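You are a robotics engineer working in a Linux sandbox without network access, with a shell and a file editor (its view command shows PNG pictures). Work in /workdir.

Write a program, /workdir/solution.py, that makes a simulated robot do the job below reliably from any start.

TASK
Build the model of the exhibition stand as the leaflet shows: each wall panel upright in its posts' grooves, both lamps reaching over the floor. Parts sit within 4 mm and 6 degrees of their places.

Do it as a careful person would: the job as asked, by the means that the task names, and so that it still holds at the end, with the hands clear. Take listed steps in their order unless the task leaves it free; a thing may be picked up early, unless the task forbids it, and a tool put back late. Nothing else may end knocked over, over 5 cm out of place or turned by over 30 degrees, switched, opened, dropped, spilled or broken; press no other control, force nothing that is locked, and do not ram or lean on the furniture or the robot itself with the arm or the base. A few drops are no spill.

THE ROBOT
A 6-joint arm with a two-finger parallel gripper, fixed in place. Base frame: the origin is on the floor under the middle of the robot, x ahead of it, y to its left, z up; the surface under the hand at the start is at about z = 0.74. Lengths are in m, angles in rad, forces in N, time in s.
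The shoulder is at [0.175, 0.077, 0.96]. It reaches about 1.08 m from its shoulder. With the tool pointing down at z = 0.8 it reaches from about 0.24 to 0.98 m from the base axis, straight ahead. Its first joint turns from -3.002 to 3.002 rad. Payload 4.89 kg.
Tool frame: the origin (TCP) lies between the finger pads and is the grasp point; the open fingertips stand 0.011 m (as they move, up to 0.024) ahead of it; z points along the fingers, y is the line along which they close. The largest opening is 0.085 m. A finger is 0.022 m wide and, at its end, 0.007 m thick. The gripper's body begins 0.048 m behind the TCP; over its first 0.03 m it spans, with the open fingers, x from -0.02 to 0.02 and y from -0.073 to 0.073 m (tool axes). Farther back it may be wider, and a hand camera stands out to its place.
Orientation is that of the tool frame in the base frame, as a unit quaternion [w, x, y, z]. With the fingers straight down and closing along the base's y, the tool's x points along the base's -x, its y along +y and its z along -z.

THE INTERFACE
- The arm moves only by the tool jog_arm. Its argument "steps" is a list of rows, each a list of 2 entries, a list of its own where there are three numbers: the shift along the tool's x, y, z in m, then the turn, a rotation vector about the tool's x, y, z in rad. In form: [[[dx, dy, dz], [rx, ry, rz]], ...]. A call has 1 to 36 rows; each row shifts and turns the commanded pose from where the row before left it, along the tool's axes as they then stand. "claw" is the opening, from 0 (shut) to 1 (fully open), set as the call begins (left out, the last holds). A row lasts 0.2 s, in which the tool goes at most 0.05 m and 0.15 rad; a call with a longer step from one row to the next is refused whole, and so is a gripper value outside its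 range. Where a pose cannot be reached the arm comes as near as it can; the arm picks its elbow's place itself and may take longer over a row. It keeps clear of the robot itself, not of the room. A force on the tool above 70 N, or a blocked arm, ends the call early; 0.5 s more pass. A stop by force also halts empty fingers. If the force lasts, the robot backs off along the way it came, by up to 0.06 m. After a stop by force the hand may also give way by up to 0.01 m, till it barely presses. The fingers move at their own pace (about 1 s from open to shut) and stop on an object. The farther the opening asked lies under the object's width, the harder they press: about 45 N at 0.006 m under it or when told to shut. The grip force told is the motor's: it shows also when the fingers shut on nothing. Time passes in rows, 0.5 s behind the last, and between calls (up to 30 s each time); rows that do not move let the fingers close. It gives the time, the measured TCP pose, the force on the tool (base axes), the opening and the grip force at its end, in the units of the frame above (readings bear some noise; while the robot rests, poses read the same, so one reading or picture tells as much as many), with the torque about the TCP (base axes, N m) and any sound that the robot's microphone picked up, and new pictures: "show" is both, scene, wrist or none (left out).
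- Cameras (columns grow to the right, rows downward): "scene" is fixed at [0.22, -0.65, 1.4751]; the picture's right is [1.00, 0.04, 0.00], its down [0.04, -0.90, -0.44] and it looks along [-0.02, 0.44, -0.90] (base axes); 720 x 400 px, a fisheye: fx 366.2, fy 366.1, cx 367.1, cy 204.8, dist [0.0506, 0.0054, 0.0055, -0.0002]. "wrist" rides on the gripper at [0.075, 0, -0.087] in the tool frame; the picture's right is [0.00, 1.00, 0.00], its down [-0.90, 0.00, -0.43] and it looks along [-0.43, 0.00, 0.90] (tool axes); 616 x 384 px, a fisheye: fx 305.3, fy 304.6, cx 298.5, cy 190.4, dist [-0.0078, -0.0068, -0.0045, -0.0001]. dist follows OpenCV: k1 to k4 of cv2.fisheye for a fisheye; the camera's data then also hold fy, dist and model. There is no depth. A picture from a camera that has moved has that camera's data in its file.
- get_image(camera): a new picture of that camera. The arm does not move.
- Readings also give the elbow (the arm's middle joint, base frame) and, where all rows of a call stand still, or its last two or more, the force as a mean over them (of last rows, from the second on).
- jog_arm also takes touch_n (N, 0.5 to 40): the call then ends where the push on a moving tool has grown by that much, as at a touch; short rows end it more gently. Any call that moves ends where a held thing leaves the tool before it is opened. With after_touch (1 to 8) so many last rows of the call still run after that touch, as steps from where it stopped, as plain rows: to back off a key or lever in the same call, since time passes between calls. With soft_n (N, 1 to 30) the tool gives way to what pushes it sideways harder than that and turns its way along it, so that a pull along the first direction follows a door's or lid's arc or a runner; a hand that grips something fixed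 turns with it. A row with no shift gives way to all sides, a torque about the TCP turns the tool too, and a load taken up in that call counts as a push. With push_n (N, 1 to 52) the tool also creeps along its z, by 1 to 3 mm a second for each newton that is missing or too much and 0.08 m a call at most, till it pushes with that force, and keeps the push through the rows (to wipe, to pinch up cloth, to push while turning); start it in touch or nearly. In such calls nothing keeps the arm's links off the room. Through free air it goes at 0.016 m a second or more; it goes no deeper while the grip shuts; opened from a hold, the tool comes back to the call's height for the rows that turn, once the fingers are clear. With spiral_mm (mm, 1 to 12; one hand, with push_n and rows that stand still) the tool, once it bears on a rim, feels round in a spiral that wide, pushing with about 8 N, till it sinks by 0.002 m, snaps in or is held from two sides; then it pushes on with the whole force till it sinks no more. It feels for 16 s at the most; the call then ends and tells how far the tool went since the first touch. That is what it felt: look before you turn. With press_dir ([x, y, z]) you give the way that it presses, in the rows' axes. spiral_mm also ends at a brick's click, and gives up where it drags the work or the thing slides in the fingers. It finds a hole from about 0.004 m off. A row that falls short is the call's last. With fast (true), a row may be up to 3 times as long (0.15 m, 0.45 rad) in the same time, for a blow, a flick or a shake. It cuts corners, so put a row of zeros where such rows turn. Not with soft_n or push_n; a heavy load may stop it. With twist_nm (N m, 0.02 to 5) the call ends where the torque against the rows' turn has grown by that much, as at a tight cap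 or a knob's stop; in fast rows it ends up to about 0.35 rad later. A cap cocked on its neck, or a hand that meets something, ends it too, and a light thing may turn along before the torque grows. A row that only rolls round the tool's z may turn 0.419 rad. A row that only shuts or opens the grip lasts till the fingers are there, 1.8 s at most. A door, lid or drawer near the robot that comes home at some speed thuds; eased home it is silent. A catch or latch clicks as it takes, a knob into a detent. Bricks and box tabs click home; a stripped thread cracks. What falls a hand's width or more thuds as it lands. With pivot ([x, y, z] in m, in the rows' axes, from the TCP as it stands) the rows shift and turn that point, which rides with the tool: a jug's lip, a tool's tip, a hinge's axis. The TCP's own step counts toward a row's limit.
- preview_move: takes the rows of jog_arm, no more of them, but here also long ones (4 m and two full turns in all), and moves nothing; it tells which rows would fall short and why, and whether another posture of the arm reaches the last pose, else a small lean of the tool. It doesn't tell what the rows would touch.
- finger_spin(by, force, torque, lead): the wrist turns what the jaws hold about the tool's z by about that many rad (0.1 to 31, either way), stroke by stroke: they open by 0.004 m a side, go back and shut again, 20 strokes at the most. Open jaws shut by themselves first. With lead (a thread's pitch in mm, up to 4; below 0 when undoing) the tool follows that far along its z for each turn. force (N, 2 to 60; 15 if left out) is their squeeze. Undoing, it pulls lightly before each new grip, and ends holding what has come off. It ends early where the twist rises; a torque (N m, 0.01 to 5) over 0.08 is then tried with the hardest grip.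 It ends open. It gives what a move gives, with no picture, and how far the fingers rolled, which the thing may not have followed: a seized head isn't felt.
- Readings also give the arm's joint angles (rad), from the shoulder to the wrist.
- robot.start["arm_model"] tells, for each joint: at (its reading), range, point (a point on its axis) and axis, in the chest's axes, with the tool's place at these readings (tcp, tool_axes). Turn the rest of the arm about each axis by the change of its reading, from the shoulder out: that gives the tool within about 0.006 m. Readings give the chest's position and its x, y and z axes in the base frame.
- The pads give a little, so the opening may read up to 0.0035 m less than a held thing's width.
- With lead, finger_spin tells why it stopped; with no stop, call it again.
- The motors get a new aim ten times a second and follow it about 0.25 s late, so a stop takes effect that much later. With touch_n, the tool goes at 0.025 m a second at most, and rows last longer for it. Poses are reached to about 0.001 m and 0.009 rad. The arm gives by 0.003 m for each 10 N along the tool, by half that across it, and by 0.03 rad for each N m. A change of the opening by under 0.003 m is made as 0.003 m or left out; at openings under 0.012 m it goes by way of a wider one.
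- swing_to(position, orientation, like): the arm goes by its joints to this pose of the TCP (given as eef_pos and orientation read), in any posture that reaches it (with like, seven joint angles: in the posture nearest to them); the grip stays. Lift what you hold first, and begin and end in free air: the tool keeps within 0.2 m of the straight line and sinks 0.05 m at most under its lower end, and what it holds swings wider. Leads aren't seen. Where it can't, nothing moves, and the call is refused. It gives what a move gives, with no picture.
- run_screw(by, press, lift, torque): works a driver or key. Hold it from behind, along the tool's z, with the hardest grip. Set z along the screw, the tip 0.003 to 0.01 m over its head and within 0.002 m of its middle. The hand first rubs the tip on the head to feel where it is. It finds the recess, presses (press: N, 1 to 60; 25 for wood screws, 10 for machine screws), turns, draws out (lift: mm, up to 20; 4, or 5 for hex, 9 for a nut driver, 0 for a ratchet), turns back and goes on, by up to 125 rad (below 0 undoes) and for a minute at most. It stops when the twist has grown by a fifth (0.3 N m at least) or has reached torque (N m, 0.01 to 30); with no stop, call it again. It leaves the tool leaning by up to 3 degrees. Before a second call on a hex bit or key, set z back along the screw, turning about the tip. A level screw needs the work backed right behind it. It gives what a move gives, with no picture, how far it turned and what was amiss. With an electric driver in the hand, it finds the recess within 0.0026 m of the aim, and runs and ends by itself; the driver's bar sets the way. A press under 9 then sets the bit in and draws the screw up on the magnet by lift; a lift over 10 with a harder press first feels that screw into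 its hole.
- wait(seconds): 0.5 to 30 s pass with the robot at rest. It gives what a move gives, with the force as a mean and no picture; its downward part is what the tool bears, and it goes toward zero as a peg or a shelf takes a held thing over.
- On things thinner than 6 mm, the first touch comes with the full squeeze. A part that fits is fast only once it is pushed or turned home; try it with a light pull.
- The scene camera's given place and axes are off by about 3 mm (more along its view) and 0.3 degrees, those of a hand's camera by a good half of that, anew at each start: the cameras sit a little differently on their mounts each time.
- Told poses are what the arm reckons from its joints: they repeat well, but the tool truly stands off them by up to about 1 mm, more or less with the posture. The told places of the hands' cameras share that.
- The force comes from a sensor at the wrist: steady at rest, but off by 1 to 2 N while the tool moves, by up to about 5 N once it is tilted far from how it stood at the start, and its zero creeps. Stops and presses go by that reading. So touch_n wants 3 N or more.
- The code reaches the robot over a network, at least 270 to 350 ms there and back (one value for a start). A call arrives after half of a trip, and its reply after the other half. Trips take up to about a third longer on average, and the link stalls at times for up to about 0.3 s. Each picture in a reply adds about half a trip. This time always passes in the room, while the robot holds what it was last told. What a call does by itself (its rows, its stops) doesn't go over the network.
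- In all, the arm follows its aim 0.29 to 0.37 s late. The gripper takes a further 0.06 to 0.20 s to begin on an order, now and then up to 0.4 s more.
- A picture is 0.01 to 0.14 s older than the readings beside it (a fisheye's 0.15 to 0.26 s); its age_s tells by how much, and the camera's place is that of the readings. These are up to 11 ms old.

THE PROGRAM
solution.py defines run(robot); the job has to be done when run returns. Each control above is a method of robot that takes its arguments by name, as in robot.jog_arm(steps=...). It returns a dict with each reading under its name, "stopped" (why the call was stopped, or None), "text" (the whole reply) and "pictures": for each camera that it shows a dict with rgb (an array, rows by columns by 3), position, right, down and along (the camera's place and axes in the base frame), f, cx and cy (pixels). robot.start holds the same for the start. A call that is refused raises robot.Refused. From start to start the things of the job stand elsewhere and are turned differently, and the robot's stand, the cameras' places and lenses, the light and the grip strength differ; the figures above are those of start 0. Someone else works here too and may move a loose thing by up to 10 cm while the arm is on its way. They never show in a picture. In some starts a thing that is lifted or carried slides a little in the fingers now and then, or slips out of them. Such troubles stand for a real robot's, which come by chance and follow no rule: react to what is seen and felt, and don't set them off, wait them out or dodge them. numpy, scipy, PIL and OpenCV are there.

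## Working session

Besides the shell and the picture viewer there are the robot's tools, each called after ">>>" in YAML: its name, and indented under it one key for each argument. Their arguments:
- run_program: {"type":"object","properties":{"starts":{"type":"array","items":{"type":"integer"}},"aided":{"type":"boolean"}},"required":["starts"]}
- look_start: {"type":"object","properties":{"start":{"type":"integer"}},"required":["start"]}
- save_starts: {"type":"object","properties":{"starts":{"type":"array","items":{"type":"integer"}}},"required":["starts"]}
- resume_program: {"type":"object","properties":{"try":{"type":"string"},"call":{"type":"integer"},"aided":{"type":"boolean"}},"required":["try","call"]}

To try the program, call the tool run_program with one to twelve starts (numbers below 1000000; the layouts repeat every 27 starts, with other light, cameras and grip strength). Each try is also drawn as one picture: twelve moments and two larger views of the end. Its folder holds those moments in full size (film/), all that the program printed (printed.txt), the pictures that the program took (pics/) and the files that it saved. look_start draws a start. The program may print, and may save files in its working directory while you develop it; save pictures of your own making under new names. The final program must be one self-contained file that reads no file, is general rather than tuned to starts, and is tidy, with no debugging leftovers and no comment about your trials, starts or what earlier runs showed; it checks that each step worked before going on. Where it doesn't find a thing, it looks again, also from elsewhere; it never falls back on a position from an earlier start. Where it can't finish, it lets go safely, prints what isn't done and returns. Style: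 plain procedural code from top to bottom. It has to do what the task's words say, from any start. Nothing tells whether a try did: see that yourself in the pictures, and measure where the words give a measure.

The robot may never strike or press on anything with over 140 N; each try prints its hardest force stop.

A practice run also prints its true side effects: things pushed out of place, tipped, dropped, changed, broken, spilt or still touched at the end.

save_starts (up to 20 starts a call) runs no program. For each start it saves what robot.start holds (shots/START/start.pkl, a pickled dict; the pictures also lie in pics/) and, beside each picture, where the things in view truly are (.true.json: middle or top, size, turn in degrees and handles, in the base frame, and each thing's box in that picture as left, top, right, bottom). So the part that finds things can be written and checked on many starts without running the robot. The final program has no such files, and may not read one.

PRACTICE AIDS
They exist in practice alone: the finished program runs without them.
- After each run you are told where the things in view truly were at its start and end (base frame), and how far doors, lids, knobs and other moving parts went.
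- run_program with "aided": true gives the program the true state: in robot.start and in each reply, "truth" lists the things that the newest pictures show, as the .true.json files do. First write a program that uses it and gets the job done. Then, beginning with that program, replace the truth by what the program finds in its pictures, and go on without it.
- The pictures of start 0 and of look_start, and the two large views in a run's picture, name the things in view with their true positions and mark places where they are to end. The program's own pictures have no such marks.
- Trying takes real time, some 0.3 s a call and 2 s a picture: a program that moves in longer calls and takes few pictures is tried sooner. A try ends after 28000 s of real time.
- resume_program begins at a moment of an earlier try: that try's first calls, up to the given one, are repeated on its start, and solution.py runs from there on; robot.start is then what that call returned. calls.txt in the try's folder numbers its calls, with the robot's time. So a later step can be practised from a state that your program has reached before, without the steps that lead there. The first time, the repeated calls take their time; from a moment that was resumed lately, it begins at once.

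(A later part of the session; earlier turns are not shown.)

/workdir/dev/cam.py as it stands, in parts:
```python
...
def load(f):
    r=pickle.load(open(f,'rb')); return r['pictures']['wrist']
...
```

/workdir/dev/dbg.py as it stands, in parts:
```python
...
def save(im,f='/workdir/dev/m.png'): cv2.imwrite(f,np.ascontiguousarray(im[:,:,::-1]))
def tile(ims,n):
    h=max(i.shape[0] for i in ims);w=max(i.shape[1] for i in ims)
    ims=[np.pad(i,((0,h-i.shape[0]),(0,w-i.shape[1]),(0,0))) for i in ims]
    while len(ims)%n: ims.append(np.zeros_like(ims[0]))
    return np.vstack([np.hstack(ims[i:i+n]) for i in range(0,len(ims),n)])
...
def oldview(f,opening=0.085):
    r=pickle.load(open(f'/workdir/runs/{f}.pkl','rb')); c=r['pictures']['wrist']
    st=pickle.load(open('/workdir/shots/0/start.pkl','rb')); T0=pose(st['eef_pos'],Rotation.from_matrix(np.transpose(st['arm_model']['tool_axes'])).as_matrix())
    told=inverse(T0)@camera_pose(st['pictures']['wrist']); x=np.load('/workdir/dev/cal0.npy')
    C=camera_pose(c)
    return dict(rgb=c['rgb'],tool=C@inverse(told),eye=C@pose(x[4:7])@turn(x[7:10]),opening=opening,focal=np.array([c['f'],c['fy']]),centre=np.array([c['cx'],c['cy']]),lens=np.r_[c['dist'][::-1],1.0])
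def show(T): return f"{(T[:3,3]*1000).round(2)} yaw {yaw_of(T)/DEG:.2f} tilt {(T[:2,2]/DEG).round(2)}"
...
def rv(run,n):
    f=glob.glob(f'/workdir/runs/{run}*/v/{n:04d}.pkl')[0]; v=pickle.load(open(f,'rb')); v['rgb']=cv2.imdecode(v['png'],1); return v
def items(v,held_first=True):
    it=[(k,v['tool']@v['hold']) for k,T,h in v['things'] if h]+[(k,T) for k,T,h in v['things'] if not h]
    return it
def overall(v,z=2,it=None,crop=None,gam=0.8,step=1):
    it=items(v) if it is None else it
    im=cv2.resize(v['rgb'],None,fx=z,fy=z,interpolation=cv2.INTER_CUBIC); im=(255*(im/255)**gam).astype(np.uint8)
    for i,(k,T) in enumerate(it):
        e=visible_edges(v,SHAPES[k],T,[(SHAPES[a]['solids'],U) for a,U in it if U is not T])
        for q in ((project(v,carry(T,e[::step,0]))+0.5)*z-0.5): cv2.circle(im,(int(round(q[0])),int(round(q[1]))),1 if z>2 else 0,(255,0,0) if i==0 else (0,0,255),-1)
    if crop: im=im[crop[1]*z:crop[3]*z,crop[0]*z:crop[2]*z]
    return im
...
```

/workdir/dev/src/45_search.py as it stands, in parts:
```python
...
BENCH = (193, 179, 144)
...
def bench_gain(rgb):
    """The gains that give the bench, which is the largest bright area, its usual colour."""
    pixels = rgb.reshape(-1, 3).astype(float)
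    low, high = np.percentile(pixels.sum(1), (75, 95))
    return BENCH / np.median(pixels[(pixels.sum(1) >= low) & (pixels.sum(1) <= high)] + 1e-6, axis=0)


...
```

```bash
cd /workdir/dev; cat src/87_* src/90_*; cat lg.py
```

```text
# ---------------------------------------------------------------- thinking ahead

HARD = 5
FLOOR_HOOKS = seat(1.7, -40.2, 22, -6.3)


def easiest(job, parts, goal, depth):
    return next(ranked_plans(job, parts, goal, depth), SimpleNamespace(part=parts[0], cost=np.inf))


def imagined(job, shift):
    """A copy of what is known, with the floor shifted."""
    later = copy.copy(job)
    later.things = [copy.copy(thing) for thing in job.things]
    later.floor = later.things[job.things.index(job.floor)]
    set_floor(later, moved(job.floor.pose, shift))
    return later


def rehearse(later, tasks):
    """Builds on in an imagined world.  Gives each goal with its easiest plan, before the part is put there."""
    for kind, place in tasks:
        if spare(later, kind):
            goal = later.floor.pose @ place
            plan = easiest(later, spare(later, kind), goal, PARTS[kind].depth)
            yield goal, plan
            plan.part.seat, plan.part.pose = place, goal


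def gaps_round(kind, poses, obstacles):
    """For each pose, the room between such a thing and the obstacles."""
    return np.min([gaps(np.array(poses) @ T, np.tile(half, (len(poses), 1)), obstacles)
                   for T, half in outline_boxes(kind, np.eye(4))], axis=0)


def in_floors_way(job, shift):
    """The things that the floor would come too near to, if it were shifted."""
    things = []
    for thing in job.things:
        before, after = gaps_round("floor", [job.floor.pose, moved(job.floor.pose, shift)],
                                   outline_boxes(thing.kind, thing.pose))
        if thing is not job.floor and after < min(before - MM, (12 if thing.kind in LOOSE else 4) * MM):
            things.append(thing)
    return things


def floor_shift(job, tasks):
    """A short shift of the bare floor towards the robot, if its far seats are hard to reach; else zero."""
    def costs(shift):
        later = imagined(job, shift)
        later.things = [thing for thing in later.things if thing.kind not in LOOSE]
        return np.minimum([plan.cost for _, plan in rehearse(later, tasks)] + [0], 4 * HARD)

    def effort(shift):
        things = in_floors_way(job, shift)
        if any(thing.kind not in LOOSE for thing in things) or not on_bench(job, "floor", [moved(job.floor.pose, shift)]):
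            return np.inf
        return costs(shift).sum() + len(things)

    none = np.zeros(3)
    if job.floor_drawn or any(thing.seat is not None for thing in job.things) or costs(none).max() < HARD:
        return none
    bearing = bearing_of(job, job.floor.pose[:3, 3])[1]
    shifts = [-length * turn(Z * (bearing + side))[:3, 0] for length in (0.03, 0.044) for side in (0, -0.35, 0.35)]
    return min([none] + shifts, key=effort)


def free_spots(job, later, part, twin):
    """Poses on the bench that are free for a part both now and later, the roomiest first."""
    places = job.chance.permutation([spot for spot in job.bench.spots if bearing_of(job, spot)[0] < 0.85])
    poses = np.array([flat_pose(*place[:2], job.level, job.chance.uniform(-np.pi, np.pi))
                      for place in places for _ in range(12 if part.kind == "beam" else 1)])
    poses = poses[on_bench(job, part.kind, poses)]
    free = gaps_round(part.kind, poses, obstacles_but(job, part)[1:] + obstacles_but(later, twin)[1:])
    merit = free - 0.1 * np.maximum([bearing_of(job, T[:3, 3])[0] - 0.72 for T in poses], 0)
    return [poses[k] for k in np.argsort(-merit, kind="stable") if free[k] > 10 * MM]


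def plan_aside(job, part, later, twin, goal, bound):
    """A plan and a spot to set a part down on, from where it will cost less than the bound to bring to its goal."""
    obstacles, shift = obstacles_but(job, part), way_out(job, part)
    if all(hand_strain(job, grasp, part.pose @ grasp.taking, shift, obstacles) == np.inf
           for grasp in grasps_of(part.kind)):
        return None
    rated = []
    for twin.pose in free_spots(job, later, part, twin)[:40]:
        cost = easiest(later, [twin], goal, PARTS[part.kind].depth).cost
        if cost < bound:
            rated.append((cost + easiest(job, [part], twin.pose, 0).cost, twin.pose))
    twin.pose = part.pose
    for cost, spot in sorted(rated, key=lambda pair: pair[0])[:5]:
        plan = choose_plan(job, [part], spot, 0) if cost < np.inf else None
        if plan:
            return plan, spot @ plan.spin
    return None


def stands_free(job, part):
    return part.kind not in PANELS and not depth_in_rack(job, part.pose)


def make_room(job, tasks, shift, in_the_way):
    """Sets aside the first part that is in the way, or that would be hard to get at when its turn comes.
    Tells whether there was one."""
    later = imagined(job, shift)
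    for goal, plan in rehearse(later, tasks):
        part = job.things[later.things.index(plan.part)]
        if part in in_the_way or (stands_free(job, part) and plan.cost > HARD):
            found = plan_aside(job, part, later, plan.part, goal, np.inf if part in in_the_way else plan.cost - 2)
            if found:
                plan, spot = found
                take(job, plan)
                set_down(job, flat_pose(*spot[:3, 3], yaw_of(spot @ plan.grasp.tool @ job.hold)))
                job.bad_grasps.pop()
                return True
    return False


def hook_grips(job, shift):
    """Tool poses in the floor's frame with the open fingertips on the bottoms of two pockets."""
    for tilt, heading in itertools.product(np.radians((0, 20, 30)), (np.pi / 2, -np.pi / 2)):
        corner = turn(Z * heading)[:3, 0] * (14 * np.sin(tilt) - 11) * MM
        grip = FLOOR_HOOKS @ upright_tool(corner, heading, tilt) @ pose((-0.011, 0, -fingertip_ahead(FULL_OPENING)))
        poses = [moved(job.floor.pose @ grip, shift * share + Z * height) for share in (0, 1) for height in (0, 0.04)]
        yield strain(job, poses, hand_boxes(FULL_OPENING), obstacles_but(job, job.floor)) + 4 * tilt, grip


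def draw_floor(job, shift):
    """Sets the fingers into the pockets of the table and the counter, grips what is between and draws the floor."""
    grip = min(hook_grips(job, shift), key=lambda pair: pair[0])[1]
    for attempt in range(8):
        view = snap(job, way_to(job, moved(job.floor.pose @ grip, Z * 0.035), FULL_OPENING), claw=1)
        if not measure_floor(job, view, FLOOR_HOOKS):
            job.floor.doubtful = True
            return
        target = moved(job.floor.pose @ grip, np.r_[job.chance.normal(0, min(0.4 * attempt, 1.2) * MM, 2), 0])
        glide(job, line(job.aim, moved(target, Z * 0.012), 0.008))
        feel(job, moved(target, -Z * 3 * MM), 5, MM)
        if job.tool[2, 3] < target[2, 3] + 3 * MM:
            job.floor_drawn = job.floor.doubtful = True
            jog(job, [moved(job.aim, Z * (job.tool[2, 3] + 0.5 * MM - job.aim[2, 3]))])
            jog(job, [job.aim], claw=0.8)
            start = job.tool[:3, 3]
            feel(job, moved(job.aim, shift), 35, 4 * MM)
            set_floor(job, moved(job.floor.pose, job.tool[:3, 3] - start))
            jog(job, [job.aim], claw=1)
        glide(job, line(job.aim, moved(job.aim, Z * 0.035), 0.008))
        if job.floor_drawn:
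            return
    job.floor_drawn = True
    raise Trouble("the fingers do not get into the floor's pockets")


# ---------------------------------------------------------------- the job

def neighbours(job, part):
    """The posts and loose parts that stand close to a part, the nearest first."""
    near = [(gaps_round(part.kind, [part.pose], outline_boxes(thing.kind, thing.pose))[0], thing)
            for thing in job.things if thing is not part and thing.seat is None and thing.kind in LOOSE + ["post"]]
    return [thing for gap, thing in sorted(near, key=lambda pair: pair[0]) if gap < 0.05]


def do_next(job):
    """Does the one thing that is due: clears up after a failed step, makes room, or builds in the next part."""
    tasks, doubtful = open_tasks(job), [thing for thing in job.things if thing.doubtful]
    if job.held:
        return free_hand(job)
    if doubtful:
        return find_again(job, doubtful[0])
    kind, place = tasks[0]
    if not spare(job, kind):
        note_missing(job, look_over_bench(job, job.chance.uniform(-0.6, 0.6)))
    if not spare(job, kind):
        raise Trouble(f"the {kind} is not to be seen")
    shift = floor_shift(job, tasks)
    if make_room(job, tasks, shift, in_floors_way(job, shift)):
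        return None
    if np.any(shift):
        return draw_floor(job, shift)
    plan = choose_plan(job, spare(job, kind), job.floor.pose @ place, PARTS[kind].depth)
    if plan:
        return build_in(job, plan, place)
    if not any(make_room(job, tasks, shift, [thing]) for thing in neighbours(job, spare(job, kind)[0])):
        raise Trouble(f"there is no way to bring the {kind} to its place")
    return None


def build(job):
    """Goes on till all is built and checked, or till several tries in a row have led no further."""
    tries, fewest = 0, np.inf
    while open_tasks(job) or any(thing.doubtful for thing in job.things):
        tries, fewest = (0, len(open_tasks(job))) if len(open_tasks(job)) < fewest else (tries + 1, fewest)
        if tries > 16:
            return
        try:
            do_next(job)
        except (Trouble, job.robot.Refused) as trouble:
            print(f"Trouble: {trouble}.")


def withdraw(job):
    """Puts down what is still held and takes the hand up, clear of everything."""
    if job.held:
        try:
            free_hand(job)
        except Trouble:
            if job.held:
                feel(job, moved(job.aim, Z * (job.level - job.aim[2, 3])), 4, 4 * MM)
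                let_go(job)
    radius, bearing = bearing_of(job, (job.floor.pose if job.floor else job.aim)[:3, 3])
    glide(job, way_to(job, upright_tool(polar(job, max(radius - 0.17, 0.4), bearing, 1.15), bearing)))


def run(robot):
    job = begin(robot)
    for stage in (survey, build, withdraw):
        try:
            if stage is not build or job.bench:
                stage(job)
        except (Trouble, robot.Refused) as trouble:
            print(f"Trouble: {trouble}.")
    undone = [kind for kind, _ in open_tasks(job)] + [t.kind for t in job.things if t.doubtful and t.seat is not None]
    print("Not done: " + ", ".join(undone) + "." if undone else "The stand is built.")
"""summary of dev logs: python3 lg.py 025"""
import glob,re,sys,numpy as np
for f in sorted(glob.glob(f'/workdir/runs/{sys.argv[1]}*/log.txt')):
    L=open(f).read().split('\n'); o=[]; kind=''; miss=0; first=False; took=0
    for l in L:
        n=l.split(']')[0][1:]
        m=re.search(r'plan (\w+)( panel)? ([\d.]+)',l)
        if m:
            kind=m.group(1); first=True; miss=0; took+=1
            if float(m.group(3))>5: o.append(f'{n}:{kind}cost{m.group(3)}')
        if 'POKE' in l:
            if 'False' in l: miss+=1
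            elif miss>1: o.append(f'{n}:{kind}miss{miss}')
        m=re.search(r'hold ([\d.]+) \[([^\]]*)\] \[([^\]]*)\]',l)
        if m:
            a=float(m.group(1)); t=np.array(m.group(2).split(),float); r=np.array(m.group(3).split(),float)
            if a<0.45 or (first and (abs(t[2])>2.5 or abs(r[1])>2)): o.append(f'{n}:{kind}hold{a}/{t[2]:.0f}/{r[1]:.0f}')
            first=False
        m=re.search(r'confirm (\w+)( panel)? (\d+) ([\d.]+)',l)
        if m and float(m.group(4))<0.55: o.append(f'{n}:conf-{m.group(1)}{m.group(3)}/{m.group(4)}')
        if 'floor False' in l: o.append(f'{n}:floorFalse')
        if 'SET_DOWN' in l: o.append(f'{n}:aside-{kind}')
        if 'DRAW' in l: o.append(f'{n}:DRAW')
        if 'TROUBLE in do_next' in l or 'TROUBLE in s' in l or 'TROUBLE in wi' in l: o.append(f'{n}:T({l.split("TROUBLE in ")[1].split(" ",1)[1][:45]})')
        if 'SOUND' in l: o.append(f'{n}:'+l.split('heard')[-1][:12])
        if 'STOPPED' in l: o.append(f'{n}:STOP({l.split("STOPPED")[1][:60]})')
    print(f.split('/')[3],L[-2][-16:],'takes',took,'|',' '.join(o)[:int(sys.argv[2]) if len(sys.argv)>2 else 700])
```

```bash
cd /workdir/dev; export OMP_NUM_THREADS=1; head -30 /workdir/runs/027_start306/log.txt; cat > t80.py <<'E'
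from dbg import *
v=rv('027_start306',3); v2=rv('027_start305',18); 
import os
print(sorted(os.listdir('/workdir/runs/027_start306/v')))
print(sorted(os.listdir('/workdir/runs/027_start305/v'))[:30])
save(tile([v['rgb'],rv('027_start306',5)['rgb'],rv('027_start305',3)['rgb'],rv('027_start305',5)['rgb']],2))
E
python3 t80.py
```

```text
[2]   best floor 0.26 [494.7 638.4 737.4] yaw 146.4 tilt [0.1 0.1]
[3]   best floor 0.43 [495.2 639.4 738.3] yaw 146.3 tilt [0. 0.]
[4]   best floor 0.45 [495.9 638.1 739. ] yaw 146.4 tilt [-0.   0.1]
[5]   best floor 0.32 [495.8 638.2 738.8] yaw 146.3 tilt [-0.   0.1]
[6]   best floor 0.31 [495.7 638.6 735.9] yaw 146.2 tilt [0.  0.2]
[7]   best floor 0.22 [495.8 639.  735.7] yaw 146.2 tilt [0.  0.2]
[11]   best floor 0.05 [ 399.8 -138.3  739.9] yaw 78.2 tilt [ 0. -0.]
[12]   best floor 0.07 [ 951.7 -541.3  740. ] yaw 136.5 tilt [ 0. -0.]
[17]   best floor 0.08 [  434.7 -1133.8   739.5] yaw 150.9 tilt [ 0. -0.]
[18]   best floor 0.09 [  485.8 -1196.9   740.7] yaw -117.6 tilt [-0.  0.]
[18]   TROUBLE in survey the floor is not to be seen
[19] END 88
['0002.pkl', '0003.pkl', '0004.pkl', '0005.pkl', '0006.pkl', '0007.pkl', '0011.pkl', '0012.pkl', '0017.pkl', '0018.pkl']
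['0002.pkl', '0003.pkl', '0004.pkl', '0005.pkl', '0006.pkl', '0007.pkl', '0008.pkl', '0009.pkl', '0010.pkl', '0011.pkl', '0012.pkl', '0013.pkl', '0014.pkl', '0015.pkl', '0016.pkl', '0018.pkl', '0020.pkl', '0027.pkl', '0033.pkl', '0035.pkl', '0042.pkl', '0050.pkl', '0052.pkl', '0059.pkl', '0067.pkl', '0069.pkl', '0076.pkl', '0082.pkl', '0084.pkl', '0091.pkl']
```

View /workdir/dev/m.png

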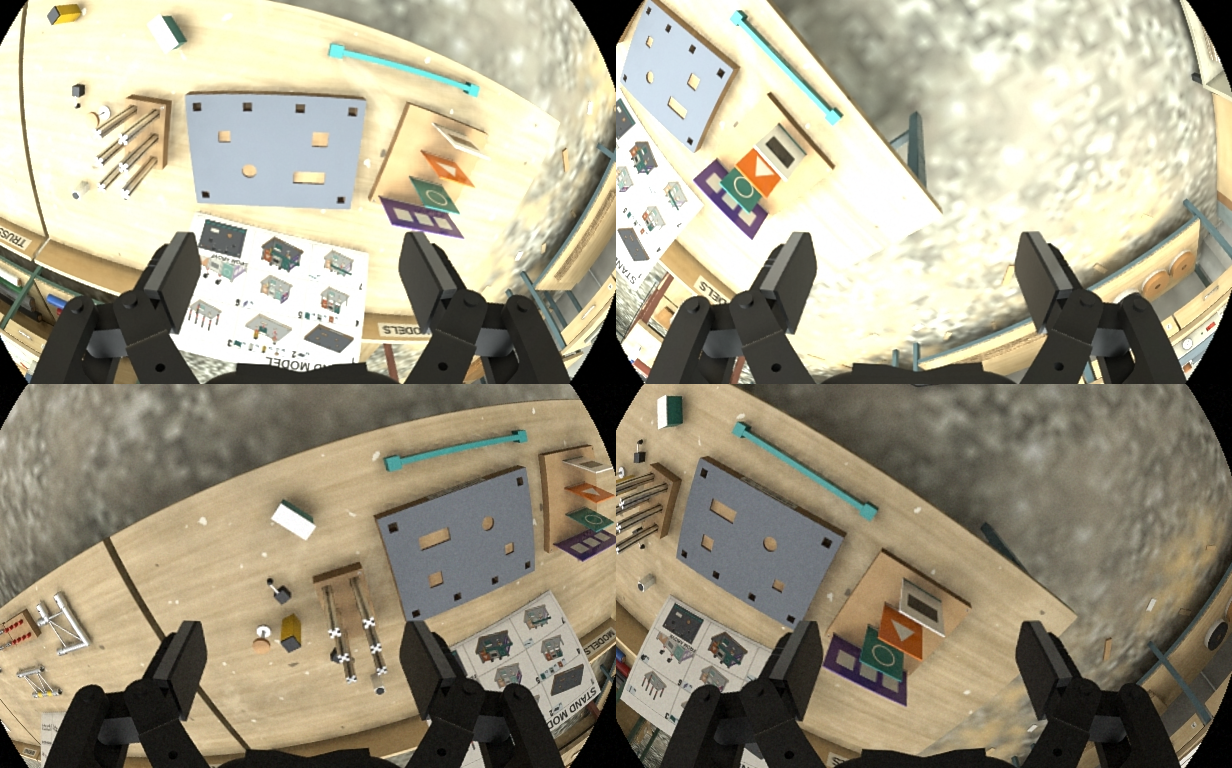

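```bash
cd /workdir/dev; export OMP_NUM_THREADS=1; ls /workdir/shots | tr '\n' ' '; cat > t81.py <<'E'
from dbg import *
import os
for d in sorted(glob.glob('/workdir/runs/0[12]*_start*')):
    fs=sorted(glob.glob(d+'/v/*.pkl'))
    if len(fs)<6: continue
    G=[];S=[]
    for f in fs[:6]:
        v=pickle.load(open(f,'rb')); im=cv2.imdecode(v['png'],1)
        G.append(np.array(BENCH)/bench_gain(im)); S.append((im.max(2)>=253).mean())
    print(d.split('/')[-1],np.median(G,0).round(),np.round(np.median(S),2))
E
python3 t81.py
```

```text
0 1 10 11 12 13 14 15 16 17 18 19 2 20 21 22 23 24 25 26 3 4 5 6 7 8 9 015_start1 [207. 192. 158.] 0.0
017_start1 [207. 192. 158.] 0.0
017_start28 [191. 170. 135.] 0.0
019_start0 [183. 172. 140.] 0.0
019_start1 [207. 192. 157.] 0.0
019_start10 [201. 184. 147.] 0.0
020_start200 [184. 167. 131.] 0.0
020_start201 [187. 171. 134.] 0.0
020_start202 [186. 174. 139.] 0.0
020_start203 [174. 161. 128.] 0.0
020_start204 [199. 181. 142.] 0.0
020_start205 [187. 172. 137.] 0.0
020_start207 [191. 174. 138.] 0.0
020_start208 [190. 177. 145.] 0.0
020_start209 [199. 182. 148.] 0.0
022_start206 [201. 185. 147.] 0.0
022_start210 [183. 168. 140.] 0.0
022_start211 [231. 212. 169.] 0.01
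022_start212 [193. 178. 140.] 0.0
022_start218 [188. 169. 137.] 0.0
022_start219 [214. 195. 158.] 0.0
022_start220 [190. 168. 134.] 0.0
022_start221 [162. 146. 116.] 0.0
022_start222 [192. 174. 148.] 0.0
022_start223 [171. 163. 132.] 0.0
022_start224 [176. 161. 128.] 0.0
022_start225 [254. 229. 179.] 0.19
023_start245 [199. 182. 144.] 0.0
023_start259 [210. 194. 160.] 0.0
023_start260 [192. 173. 136.] 0.0
025_start275 [175. 154. 118.] 0.0
025_start276 [178. 166. 134.] 0.0
025_start283 [195. 178. 141.] 0.0
025_start294 [185. 174. 143.] 0.0
025_start295 [206. 188. 148.] 0.0
025_start296 [168. 166. 139.] 0.0
026_start271 [192. 175. 138.] 0.0
026_start272 [189. 168. 134.] 0.0
026_start277 [192. 170. 132.] 0.0
026_start281 [232. 216. 174.] 0.03
026_start282 [197. 182. 147.] 0.0
026_start284 [169. 157. 126.] 0.0
026_start286 [189. 175. 140.] 0.0
026_start287 [182. 168. 136.] 0.0
026_start291 [214. 190. 149.] 0.0
026_start310 [191. 173. 137.] 0.0
027_start300 [178. 166. 137.] 0.0
027_start301 [191. 174. 142.] 0.0
027_start305 [200. 180. 143.] 0.0
027_start306 [255. 255. 243.] 0.41
027_start307 [185. 171. 137.] 0.0
027_start312 [180. 161. 125.] 0.0
027_start315 [189. 172. 140.] 0.0
027_start316 [200. 179. 142.] 0.0
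027_start317 [178. 161. 136.] 0.0
027_start319 [203. 183. 144.] 0.0
027_start320 [183. 163. 130.] 0.0
027_start337 [169. 154. 123.] 0.0
```

```bash
cd /workdir/dev; export OMP_NUM_THREADS=1; grep -n "purple" /workdir/runs/027_start305/log.txt | head -20; cat > t82.py <<'E'
from dbg import *
import os
fs=sorted(os.listdir('/workdir/runs/027_start305/v')); print([f for f in fs if 325<int(f[:4])<345])
v=rv('027_start305',332)
it=items(v); it=[x for x in it if x[0]=='purple panel']+[x for x in it if x[0]!='purple panel']
save(overall(v,2,it))
for k,T in it[:1]: print(k,show(T))
print([ (t['name'] if 'name' in t else t) for t in v['truth']][:3] if isinstance(v['truth'],list) else v['truth'].keys())
E
python3 t82.py
```

```text
16:[18]   confirm purple panel 8 0.2 [ 0.2  -0.08  0.4 ] [-0.9  -0.07  0.29]
170:[329] ===== ['purple panel'] held None doubt [] 1210 s
171:[330]   plan purple panel 0.1 [-35.     0.   106.07] [  0. 180.   0.] 0.021
172:[332]   confirm purple panel 1 0.15 [-0.91  0.91 -0.44] [4.95 0.11 0.01]
173:[335]   confirm purple panel 3 0.17 [ 1.87  0.36 -0.78] [ 1.5   0.11 -0.36]
174:[335]   best purple panel 0.25 [296.5 819.2 741.8] yaw -45.2 tilt [0. 0.]
175:[335]   best purple panel 0.1 [233.4 790.2 741.5] yaw -46.5 tilt [41.1 39.3]
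176:[335]   best purple panel 0.13 [258.1 807.  825.6] yaw 71.2 tilt [ 42.2 -38.7]
177:[335]   best purple panel 0.18 [295.8 799.6 760. ] yaw -49.3 tilt [-1.7  2. ]
178:[335]   best purple panel 0.04 [225.  802.6 766.5] yaw -43.8 tilt [39.4 40.6]
179:[335]   best purple panel 0.09 [348.5 699.1 849.1] yaw 86.7 tilt [-43.4  37.4]
180:[335]   best purple panel 0.29 [305.1 843.3 728.1] yaw 135.1 tilt [-0.2 -0.3]
181:[335]   best purple panel 0.29 [305.1 843.3 728. ] yaw -44.9 tilt [-0.1 -0.2]
182:[335]   best purple panel 0.05 [339.5 807.5 740. ] yaw 45.6 tilt [-40.4  40.6]
183:[335]   best purple panel 0.08 [309.2 804.4 763.8] yaw 44.0 tilt [-39.5  41.4]
184:[343]   best purple panel 0.25 [295.9 819.1 739.3] yaw -44.6 tilt [-0.1 -0.1]
185:[343]   best purple panel 0.06 [321.3 831.4 755.7] yaw -45.3 tilt [40.7 40.3]
186:[343]   best purple panel 0.15 [264.4 834.3 835.1] yaw 13.5 tilt [ 43.8 -36.9]
187:[343]   best purple panel 0.28 [299.8 823.  759. ] yaw -45.2 tilt [-6.9 -6.7]
188:[343]   best purple panel 0.07 [317.9 840.2 750.9] yaw -40.8 tilt [37.2 39.9]
['0329.pkl', '0332.pkl', '0333.pkl', '0334.pkl', '0335.pkl', '0336.pkl', '0337.pkl', '0338.pkl', '0339.pkl', '0340.pkl', '0341.pkl', '0342.pkl', '0343.pkl', '0344.pkl']
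purple panel [126.85 650.46 743.99] yaw 135.39 tilt [-0.59 -0.68]
['model floor', 'grooved post', 'grooved post']
```

View /workdir/dev/m.png

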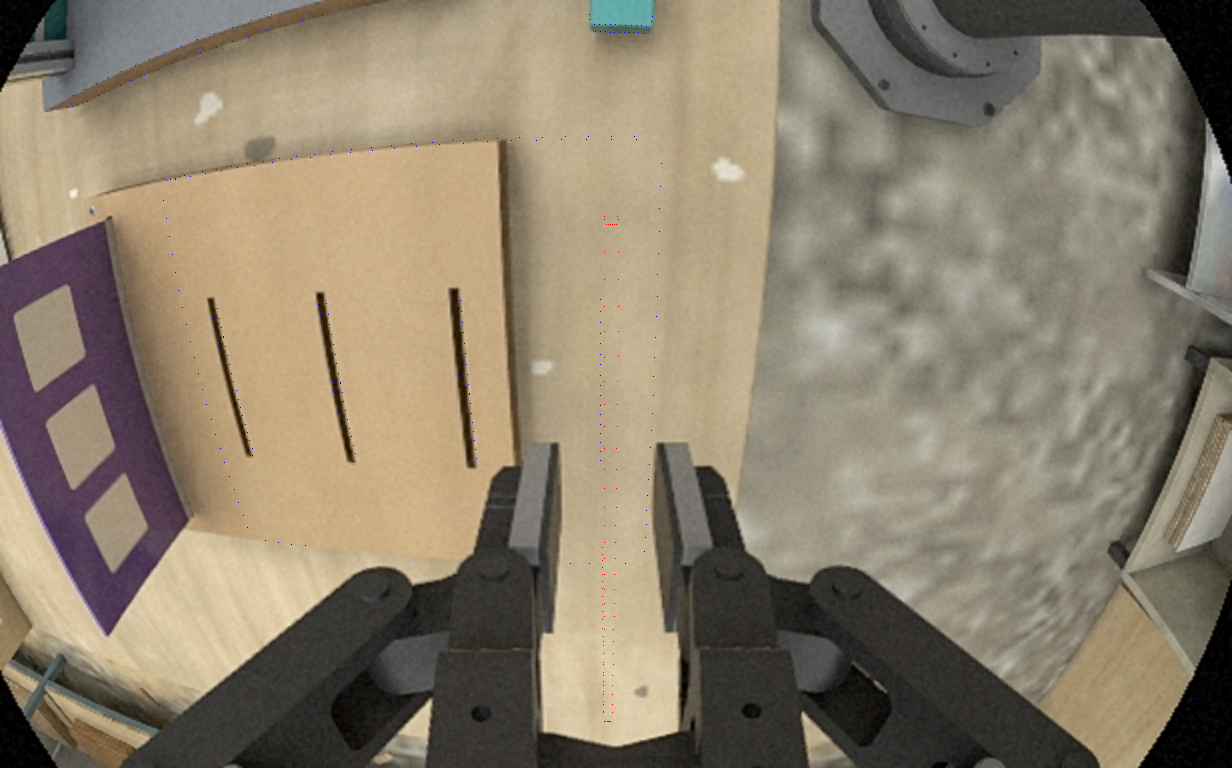

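>>> save_starts:
  starts: [1000,1001,1002,1003,1004,1005,1006,1007,1008,1009,1010,1011,1012,1013,1014,1015,1016,1017,1018,1019]

```text
shots/1000: start.pkl, pics/000_scene.true.json, pics/000_wrist.true.json
shots/1001: start.pkl, pics/000_scene.true.json, pics/000_wrist.true.json
shots/1002: start.pkl, pics/000_scene.true.json, pics/000_wrist.true.json
shots/1003: start.pkl, pics/000_scene.true.json, pics/000_wrist.true.json
shots/1004: start.pkl, pics/000_scene.true.json, pics/000_wrist.true.json
shots/1005: start.pkl, pics/000_scene.true.json, pics/000_wrist.true.json
shots/1006: start.pkl, pics/000_scene.true.json, pics/000_wrist.true.json
shots/1007: start.pkl, pics/000_scene.true.json, pics/000_wrist.true.json
shots/1008: start.pkl, pics/000_scene.true.json, pics/000_wrist.true.json
shots/1009: start.pkl, pics/000_scene.true.json, pics/000_wrist.true.json
shots/1010: start.pkl, pics/000_scene.true.json, pics/000_wrist.true.json
shots/1011: start.pkl, pics/000_scene.true.json, pics/000_wrist.true.json
shots/1012: start.pkl, pics/000_scene.true.json, pics/000_wrist.true.json
shots/1013: start.pkl, pics/000_scene.true.json, pics/000_wrist.true.json
shots/1014: start.pkl, pics/000_scene.true.json, pics/000_wrist.true.json
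shots/1015: start.pkl, pics/000_scene.true.json, pics/000_wrist.true.json
shots/1016: start.pkl, pics/000_scene.true.json, pics/000_wrist.true.json
shots/1017: start.pkl, pics/000_scene.true.json, pics/000_wrist.true.json
shots/1018: start.pkl, pics/000_scene.true.json, pics/000_wrist.true.json
shots/1019: start.pkl, pics/000_scene.true.json, pics/000_wrist.true.json
```

>>> save_starts:
  starts: [1020,1021,1022,1023,1024,1025,1026,1027,1028,1029,1030,1031,1032,1033,1034,1035,1036,1037,1038,1039]

```text
shots/1020: start.pkl, pics/000_scene.true.json, pics/000_wrist.true.json
shots/1021: start.pkl, pics/000_scene.true.json, pics/000_wrist.true.json
shots/1022: start.pkl, pics/000_scene.true.json, pics/000_wrist.true.json
shots/1023: start.pkl, pics/000_scene.true.json, pics/000_wrist.true.json
shots/1024: start.pkl, pics/000_scene.true.json, pics/000_wrist.true.json
shots/1025: start.pkl, pics/000_scene.true.json, pics/000_wrist.true.json
shots/1026: start.pkl, pics/000_scene.true.json, pics/000_wrist.true.json
shots/1027: start.pkl, pics/000_scene.true.json, pics/000_wrist.true.json
shots/1028: start.pkl, pics/000_scene.true.json, pics/000_wrist.true.json
shots/1029: start.pkl, pics/000_scene.true.json, pics/000_wrist.true.json
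shots/1030: start.pkl, pics/000_scene.true.json, pics/000_wrist.true.json
shots/1031: start.pkl, pics/000_scene.true.json, pics/000_wrist.true.json
shots/1032: start.pkl, pics/000_scene.true.json, pics/000_wrist.true.json
shots/1033: start.pkl, pics/000_scene.true.json, pics/000_wrist.true.json
shots/1034: start.pkl, pics/000_scene.true.json, pics/000_wrist.true.json
shots/1035: start.pkl, pics/000_scene.true.json, pics/000_wrist.true.json
shots/1036: start.pkl, pics/000_scene.true.json, pics/000_wrist.true.json
shots/1037: start.pkl, pics/000_scene.true.json, pics/000_wrist.true.json
shots/1038: start.pkl, pics/000_scene.true.json, pics/000_wrist.true.json
shots/1039: start.pkl, pics/000_scene.true.json, pics/000_wrist.true.json
```

>>> save_starts:
  starts: [1040,1041,1042,1043,1044,1045,1046,1047,1048,1049,1050,1051,1052,1053,1054,1055,1056,1057,1058,1059]

```text
shots/1040: start.pkl, pics/000_scene.true.json, pics/000_wrist.true.json
shots/1041: start.pkl, pics/000_scene.true.json, pics/000_wrist.true.json
shots/1042: start.pkl, pics/000_scene.true.json, pics/000_wrist.true.json
shots/1043: start.pkl, pics/000_scene.true.json, pics/000_wrist.true.json
shots/1044: start.pkl, pics/000_scene.true.json, pics/000_wrist.true.json
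shots/1045: start.pkl, pics/000_scene.true.json, pics/000_wrist.true.json
shots/1046: start.pkl, pics/000_scene.true.json, pics/000_wrist.true.json
shots/1047: start.pkl, pics/000_scene.true.json, pics/000_wrist.true.json
shots/1048: start.pkl, pics/000_scene.true.json, pics/000_wrist.true.json
shots/1049: start.pkl, pics/000_scene.true.json, pics/000_wrist.true.json
shots/1050: start.pkl, pics/000_scene.true.json, pics/000_wrist.true.json
shots/1051: start.pkl, pics/000_scene.true.json, pics/000_wrist.true.json
shots/1052: start.pkl, pics/000_scene.true.json, pics/000_wrist.true.json
shots/1053: start.pkl, pics/000_scene.true.json, pics/000_wrist.true.json
shots/1054: start.pkl, pics/000_scene.true.json, pics/000_wrist.true.json
shots/1055: start.pkl, pics/000_scene.true.json, pics/000_wrist.true.json
shots/1056: start.pkl, pics/000_scene.true.json, pics/000_wrist.true.json
shots/1057: start.pkl, pics/000_scene.true.json, pics/000_wrist.true.json
shots/1058: start.pkl, pics/000_scene.true.json, pics/000_wrist.true.json
shots/1059: start.pkl, pics/000_scene.true.json, pics/000_wrist.true.json
```

>>> save_starts:
  starts: [1060,1061,1062,1063,1064,1065,1066,1067,1068,1069,1070,1071,1072,1073,1074,1075,1076,1077,1078,1079]

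```text
shots/1060: start.pkl, pics/000_scene.true.json, pics/000_wrist.true.json
shots/1061: start.pkl, pics/000_scene.true.json, pics/000_wrist.true.json
shots/1062: start.pkl, pics/000_scene.true.json, pics/000_wrist.true.json
shots/1063: start.pkl, pics/000_scene.true.json, pics/000_wrist.true.json
shots/1064: start.pkl, pics/000_scene.true.json, pics/000_wrist.true.json
shots/1065: start.pkl, pics/000_scene.true.json, pics/000_wrist.true.json
shots/1066: start.pkl, pics/000_scene.true.json, pics/000_wrist.true.json
shots/1067: start.pkl, pics/000_scene.true.json, pics/000_wrist.true.json
shots/1068: start.pkl, pics/000_scene.true.json, pics/000_wrist.true.json
shots/1069: start.pkl, pics/000_scene.true.json, pics/000_wrist.true.json
shots/1070: start.pkl, pics/000_scene.true.json, pics/000_wrist.true.json
shots/1071: start.pkl, pics/000_scene.true.json, pics/000_wrist.true.json
shots/1072: start.pkl, pics/000_scene.true.json, pics/000_wrist.true.json
shots/1073: start.pkl, pics/000_scene.true.json, pics/000_wrist.true.json
shots/1074: start.pkl, pics/000_scene.true.json, pics/000_wrist.true.json
shots/1075: start.pkl, pics/000_scene.true.json, pics/000_wrist.true.json
shots/1076: start.pkl, pics/000_scene.true.json, pics/000_wrist.true.json
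shots/1077: start.pkl, pics/000_scene.true.json, pics/000_wrist.true.json
shots/1078: start.pkl, pics/000_scene.true.json, pics/000_wrist.true.json
shots/1079: start.pkl, pics/000_scene.true.json, pics/000_wrist.true.json
```

>>> save_starts:
  starts: [1080,1081,1082,1083,1084,1085,1086,1087,1088,1089,1090,1091,1092,1093,1094,1095,1096,1097,1098,1099]

```text
shots/1080: start.pkl, pics/000_scene.true.json, pics/000_wrist.true.json
shots/1081: start.pkl, pics/000_scene.true.json, pics/000_wrist.true.json
shots/1082: start.pkl, pics/000_scene.true.json, pics/000_wrist.true.json
shots/1083: start.pkl, pics/000_scene.true.json, pics/000_wrist.true.json
shots/1084: start.pkl, pics/000_scene.true.json, pics/000_wrist.true.json
shots/1085: start.pkl, pics/000_scene.true.json, pics/000_wrist.true.json
shots/1086: start.pkl, pics/000_scene.true.json, pics/000_wrist.true.json
shots/1087: start.pkl, pics/000_scene.true.json, pics/000_wrist.true.json
shots/1088: start.pkl, pics/000_scene.true.json, pics/000_wrist.true.json
shots/1089: start.pkl, pics/000_scene.true.json, pics/000_wrist.true.json
shots/1090: start.pkl, pics/000_scene.true.json, pics/000_wrist.true.json
shots/1091: start.pkl, pics/000_scene.true.json, pics/000_wrist.true.json
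shots/1092: start.pkl, pics/000_scene.true.json, pics/000_wrist.true.json
shots/1093: start.pkl, pics/000_scene.true.json, pics/000_wrist.true.json
shots/1094: start.pkl, pics/000_scene.true.json, pics/000_wrist.true.json
shots/1095: start.pkl, pics/000_scene.true.json, pics/000_wrist.true.json
shots/1096: start.pkl, pics/000_scene.true.json, pics/000_wrist.true.json
shots/1097: start.pkl, pics/000_scene.true.json, pics/000_wrist.true.json
shots/1098: start.pkl, pics/000_scene.true.json, pics/000_wrist.true.json
shots/1099: start.pkl, pics/000_scene.true.json, pics/000_wrist.true.json
```

```bash
cd /workdir/dev; export OMP_NUM_THREADS=1; cat > t83.py <<'E'
from dbg import *
R=[]
for n in range(1000,1100):
    im=pickle.load(open(f'/workdir/shots/{n}/start.pkl','rb'))['pictures']['wrist']['rgb']
    b=np.array(BENCH)/bench_gain(im); g=im.astype(np.float32).mean(2)
    noise=np.median(np.abs(cv2.Laplacian(g,-1)))
    sharp=np.percentile(np.hypot(cv2.Sobel(g,-1,1,0),cv2.Sobel(g,-1,0,1)),99.7)/b.mean()
    R.append((b.mean(),n,b.round(),(im.max(2)>=253).mean().round(2),noise.round(1),sharp.round(2),im))
R.sort(key=lambda r:r[0])
for r in R[:8]+R[-14:]: print(*r[1:6])
print('sharp',sorted((float(r[5]),r[1]) for r in R)[:6]); print('noise',sorted((float(r[4]),r[1]) for r in R)[-6:])
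print('cast',sorted((round(float(r[2][0]/r[2][2]),2),r[1]) for r in R)[:5],sorted((round(float(r[2][0]/r[2][2]),2),r[1]) for r in R)[-5:])
ims=[]
for r in R[:6]+R[-10:]:
    im=cv2.resize(r[-1],None,fx=.6,fy=.6,interpolation=cv2.INTER_AREA); cv2.putText(im,str(r[1]),(5,20),0,.7,(255,0,0),2); ims.append(im)
save(tile(ims,4))
E
python3 t83.py
```

```text
1098 [148. 137. 109.] 0.0 2.7 2.09
1003 [150. 145. 121.] 0.0 4.7 3.66
1018 [162. 145. 119.] 0.0 3.3 2.82
1054 [171. 145. 111.] 0.0 4.3 3.03
1068 [167. 149. 115.] 0.0 2.3 2.6
1088 [164. 149. 118.] 0.0 5.3 3.18
1066 [166. 148. 118.] 0.0 2.3 3.36
1017 [165. 149. 119.] 0.0 2.0 2.76
1022 [206. 187. 148.] 0.0 2.3 2.69
1070 [208. 186. 148.] 0.0 4.7 3.29
1092 [206. 186. 157.] 0.0 4.3 3.05
1061 [205. 190. 156.] 0.0 2.7 2.99
1045 [211. 190. 152.] 0.0 2.7 2.32
1081 [210. 190. 155.] 0.0 4.0 2.69
1084 [204. 191. 161.] 0.0 3.7 2.53
1005 [199. 193. 167.] 0.0 3.7 3.19
1041 [213. 194. 158.] 0.01 5.0 3.47
1016 [214. 203. 167.] 0.0 2.3 2.79
1034 [221. 204. 163.] 0.01 2.3 2.87
1019 [230. 205. 159.] 0.01 4.3 3.39
1001 [235. 211. 168.] 0.09 2.0 2.31
1002 [237. 215. 171.] 0.01 3.3 2.61
sharp [(2.09, 1098), (2.11, 1030), (2.13, 1040), (2.15, 1071), (2.27, 1090), (2.31, 1001)]
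noise [(5.300000190734863, 1062), (5.300000190734863, 1071), (5.300000190734863, 1088), (5.300000190734863, 1093), (5.300000190734863, 1096), (5.699999809265137, 1039)]
cast [(1.16, 1051), (1.19, 1005), (1.23, 1073), (1.24, 1003), (1.24, 1031)] [(1.47, 1053), (1.48, 1026), (1.48, 1037), (1.48, 1069), (1.54, 1054)]
```

View /workdir/dev/m.png

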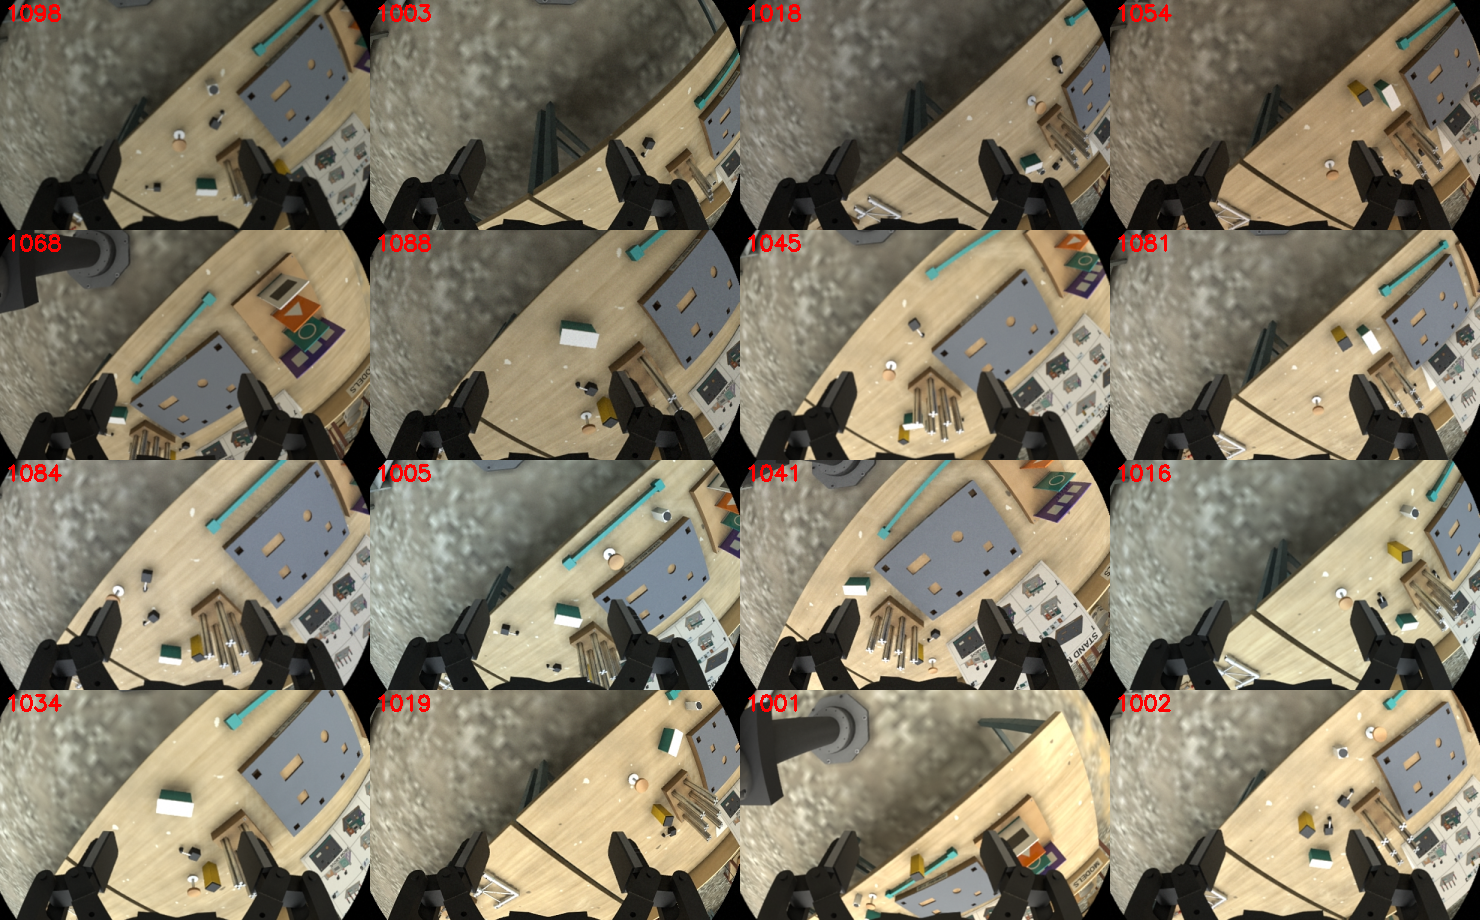

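```bash
cd /workdir/dev; export OMP_NUM_THREADS=1; cat > t84.py <<'E'
from dbg import *
ims=[]
def first(n): return pickle.load(open(f'/workdir/shots/{n}/start.pkl','rb'))['pictures']['wrist']['rgb']
L={}
for n in list(range(27))+list(range(1000,1100)):
    im=first(n); L.setdefault(n%27,[]).append((int(im[330:380,90:170].mean()),int(im.mean()),int(np.percentile(im.max(2),99))))
for k in sorted(L): print(k,L[k])
for n in (9,1008,1035,1062,1089):
    im=cv2.resize(first(n),None,fx=.6,fy=.6,interpolation=cv2.INTER_AREA); cv2.putText(im,str(n),(5,20),0,.7,(255,0,0),2); ims.append(im)
for f in ('027_start306','022_start225'):
    ims.append(cv2.resize(rv(f,2)['rgb'],None,fx=.6,fy=.6,interpolation=cv2.INTER_AREA))
save(tile(ims,4))
E
python3 t84.py; ls /workdir/runs/027_start306 /workdir/runs/027_start306/pics | head -40
```

```text
0 [(39, 112, 203), (40, 117, 232), (30, 92, 198), (33, 110, 200)]
1 [(41, 131, 250), (39, 96, 198), (42, 107, 208), (27, 89, 194), (33, 122, 233)]
2 [(44, 123, 237), (40, 130, 255), (29, 91, 196), (31, 101, 217), (34, 93, 203)]
3 [(31, 101, 204), (46, 146, 254), (36, 96, 201), (27, 102, 204), (32, 92, 197)]
4 [(35, 129, 240), (27, 88, 192), (44, 112, 211), (33, 116, 222), (42, 129, 225)]
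5 [(41, 98, 203), (45, 105, 229), (35, 107, 219), (41, 110, 227), (35, 110, 221)]
6 [(31, 96, 226), (45, 125, 224), (36, 113, 217), (45, 110, 215), (26, 94, 188)]
7 [(38, 123, 233), (35, 100, 208), (40, 117, 218), (33, 114, 215), (37, 121, 211)]
8 [(31, 101, 190), (32, 116, 212), (44, 141, 243), (48, 120, 233), (26, 100, 182)]
9 [(32, 107, 210), (32, 102, 191), (40, 97, 194), (35, 97, 203), (39, 101, 195)]
10 [(41, 113, 218), (45, 124, 218), (33, 103, 196), (42, 108, 205), (41, 124, 230)]
11 [(38, 104, 199), (42, 108, 219), (37, 106, 206), (40, 102, 187), (34, 103, 207)]
12 [(22, 86, 180), (38, 111, 224), (42, 121, 227), (47, 121, 222), (42, 124, 231)]
13 [(37, 114, 213), (38, 103, 202), (31, 93, 195), (32, 91, 192), (42, 104, 209)]
14 [(32, 100, 214), (29, 103, 206), (30, 99, 181), (30, 102, 187), (36, 89, 203)]
15 [(39, 100, 201), (33, 113, 203), (53, 131, 248), (29, 94, 190), (43, 124, 223)]
16 [(30, 102, 199), (32, 106, 226), (34, 116, 206), (39, 108, 218), (35, 104, 222)]
17 [(24, 85, 193), (40, 126, 235), (42, 94, 193), (34, 116, 238), (36, 120, 223)]
18 [(35, 104, 213), (28, 90, 202), (41, 109, 211), (36, 102, 198), (29, 87, 162)]
19 [(34, 96, 177), (29, 89, 182), (45, 129, 235), (34, 111, 201), (36, 100, 199)]
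20 [(42, 108, 225), (37, 132, 254), (33, 106, 196), (32, 105, 196)]
21 [(33, 112, 212), (41, 101, 201), (26, 100, 203), (33, 104, 199)]
22 [(46, 99, 208), (39, 116, 210), (35, 107, 209), (45, 105, 212)]
23 [(38, 121, 221), (50, 124, 227), (32, 126, 224), (38, 119, 210)]
24 [(45, 127, 236), (37, 102, 197), (40, 121, 227), (51, 117, 226)]
25 [(28, 122, 229), (28, 98, 191), (34, 108, 204), (37, 122, 233)]
26 [(41, 101, 214), (41, 103, 208), (37, 99, 190), (40, 110, 214)]
/workdir/runs/027_start306:
calls.txt
film
film.png
jogs.txt
log.txt
pics
printed.txt
solution.py
v

/workdir/runs/027_start306/pics:
000_scene.json
000_scene.png
000_wrist.json
000_wrist.png
002_wrist.json
002_wrist.png
003_wrist.json
003_wrist.png
005_wrist.json
005_wrist.png
007_wrist.json
007_wrist.png
008_wrist.json
008_wrist.png
010_wrist.json
010_wrist.png
013_wrist.json
013_wrist.png
016_wrist.json
016_wrist.png
017_wrist.json
017_wrist.png
021_wrist.json
021_wrist.png
022_wrist.json
022_wrist.png
025_wrist.json
025_wrist.png
```

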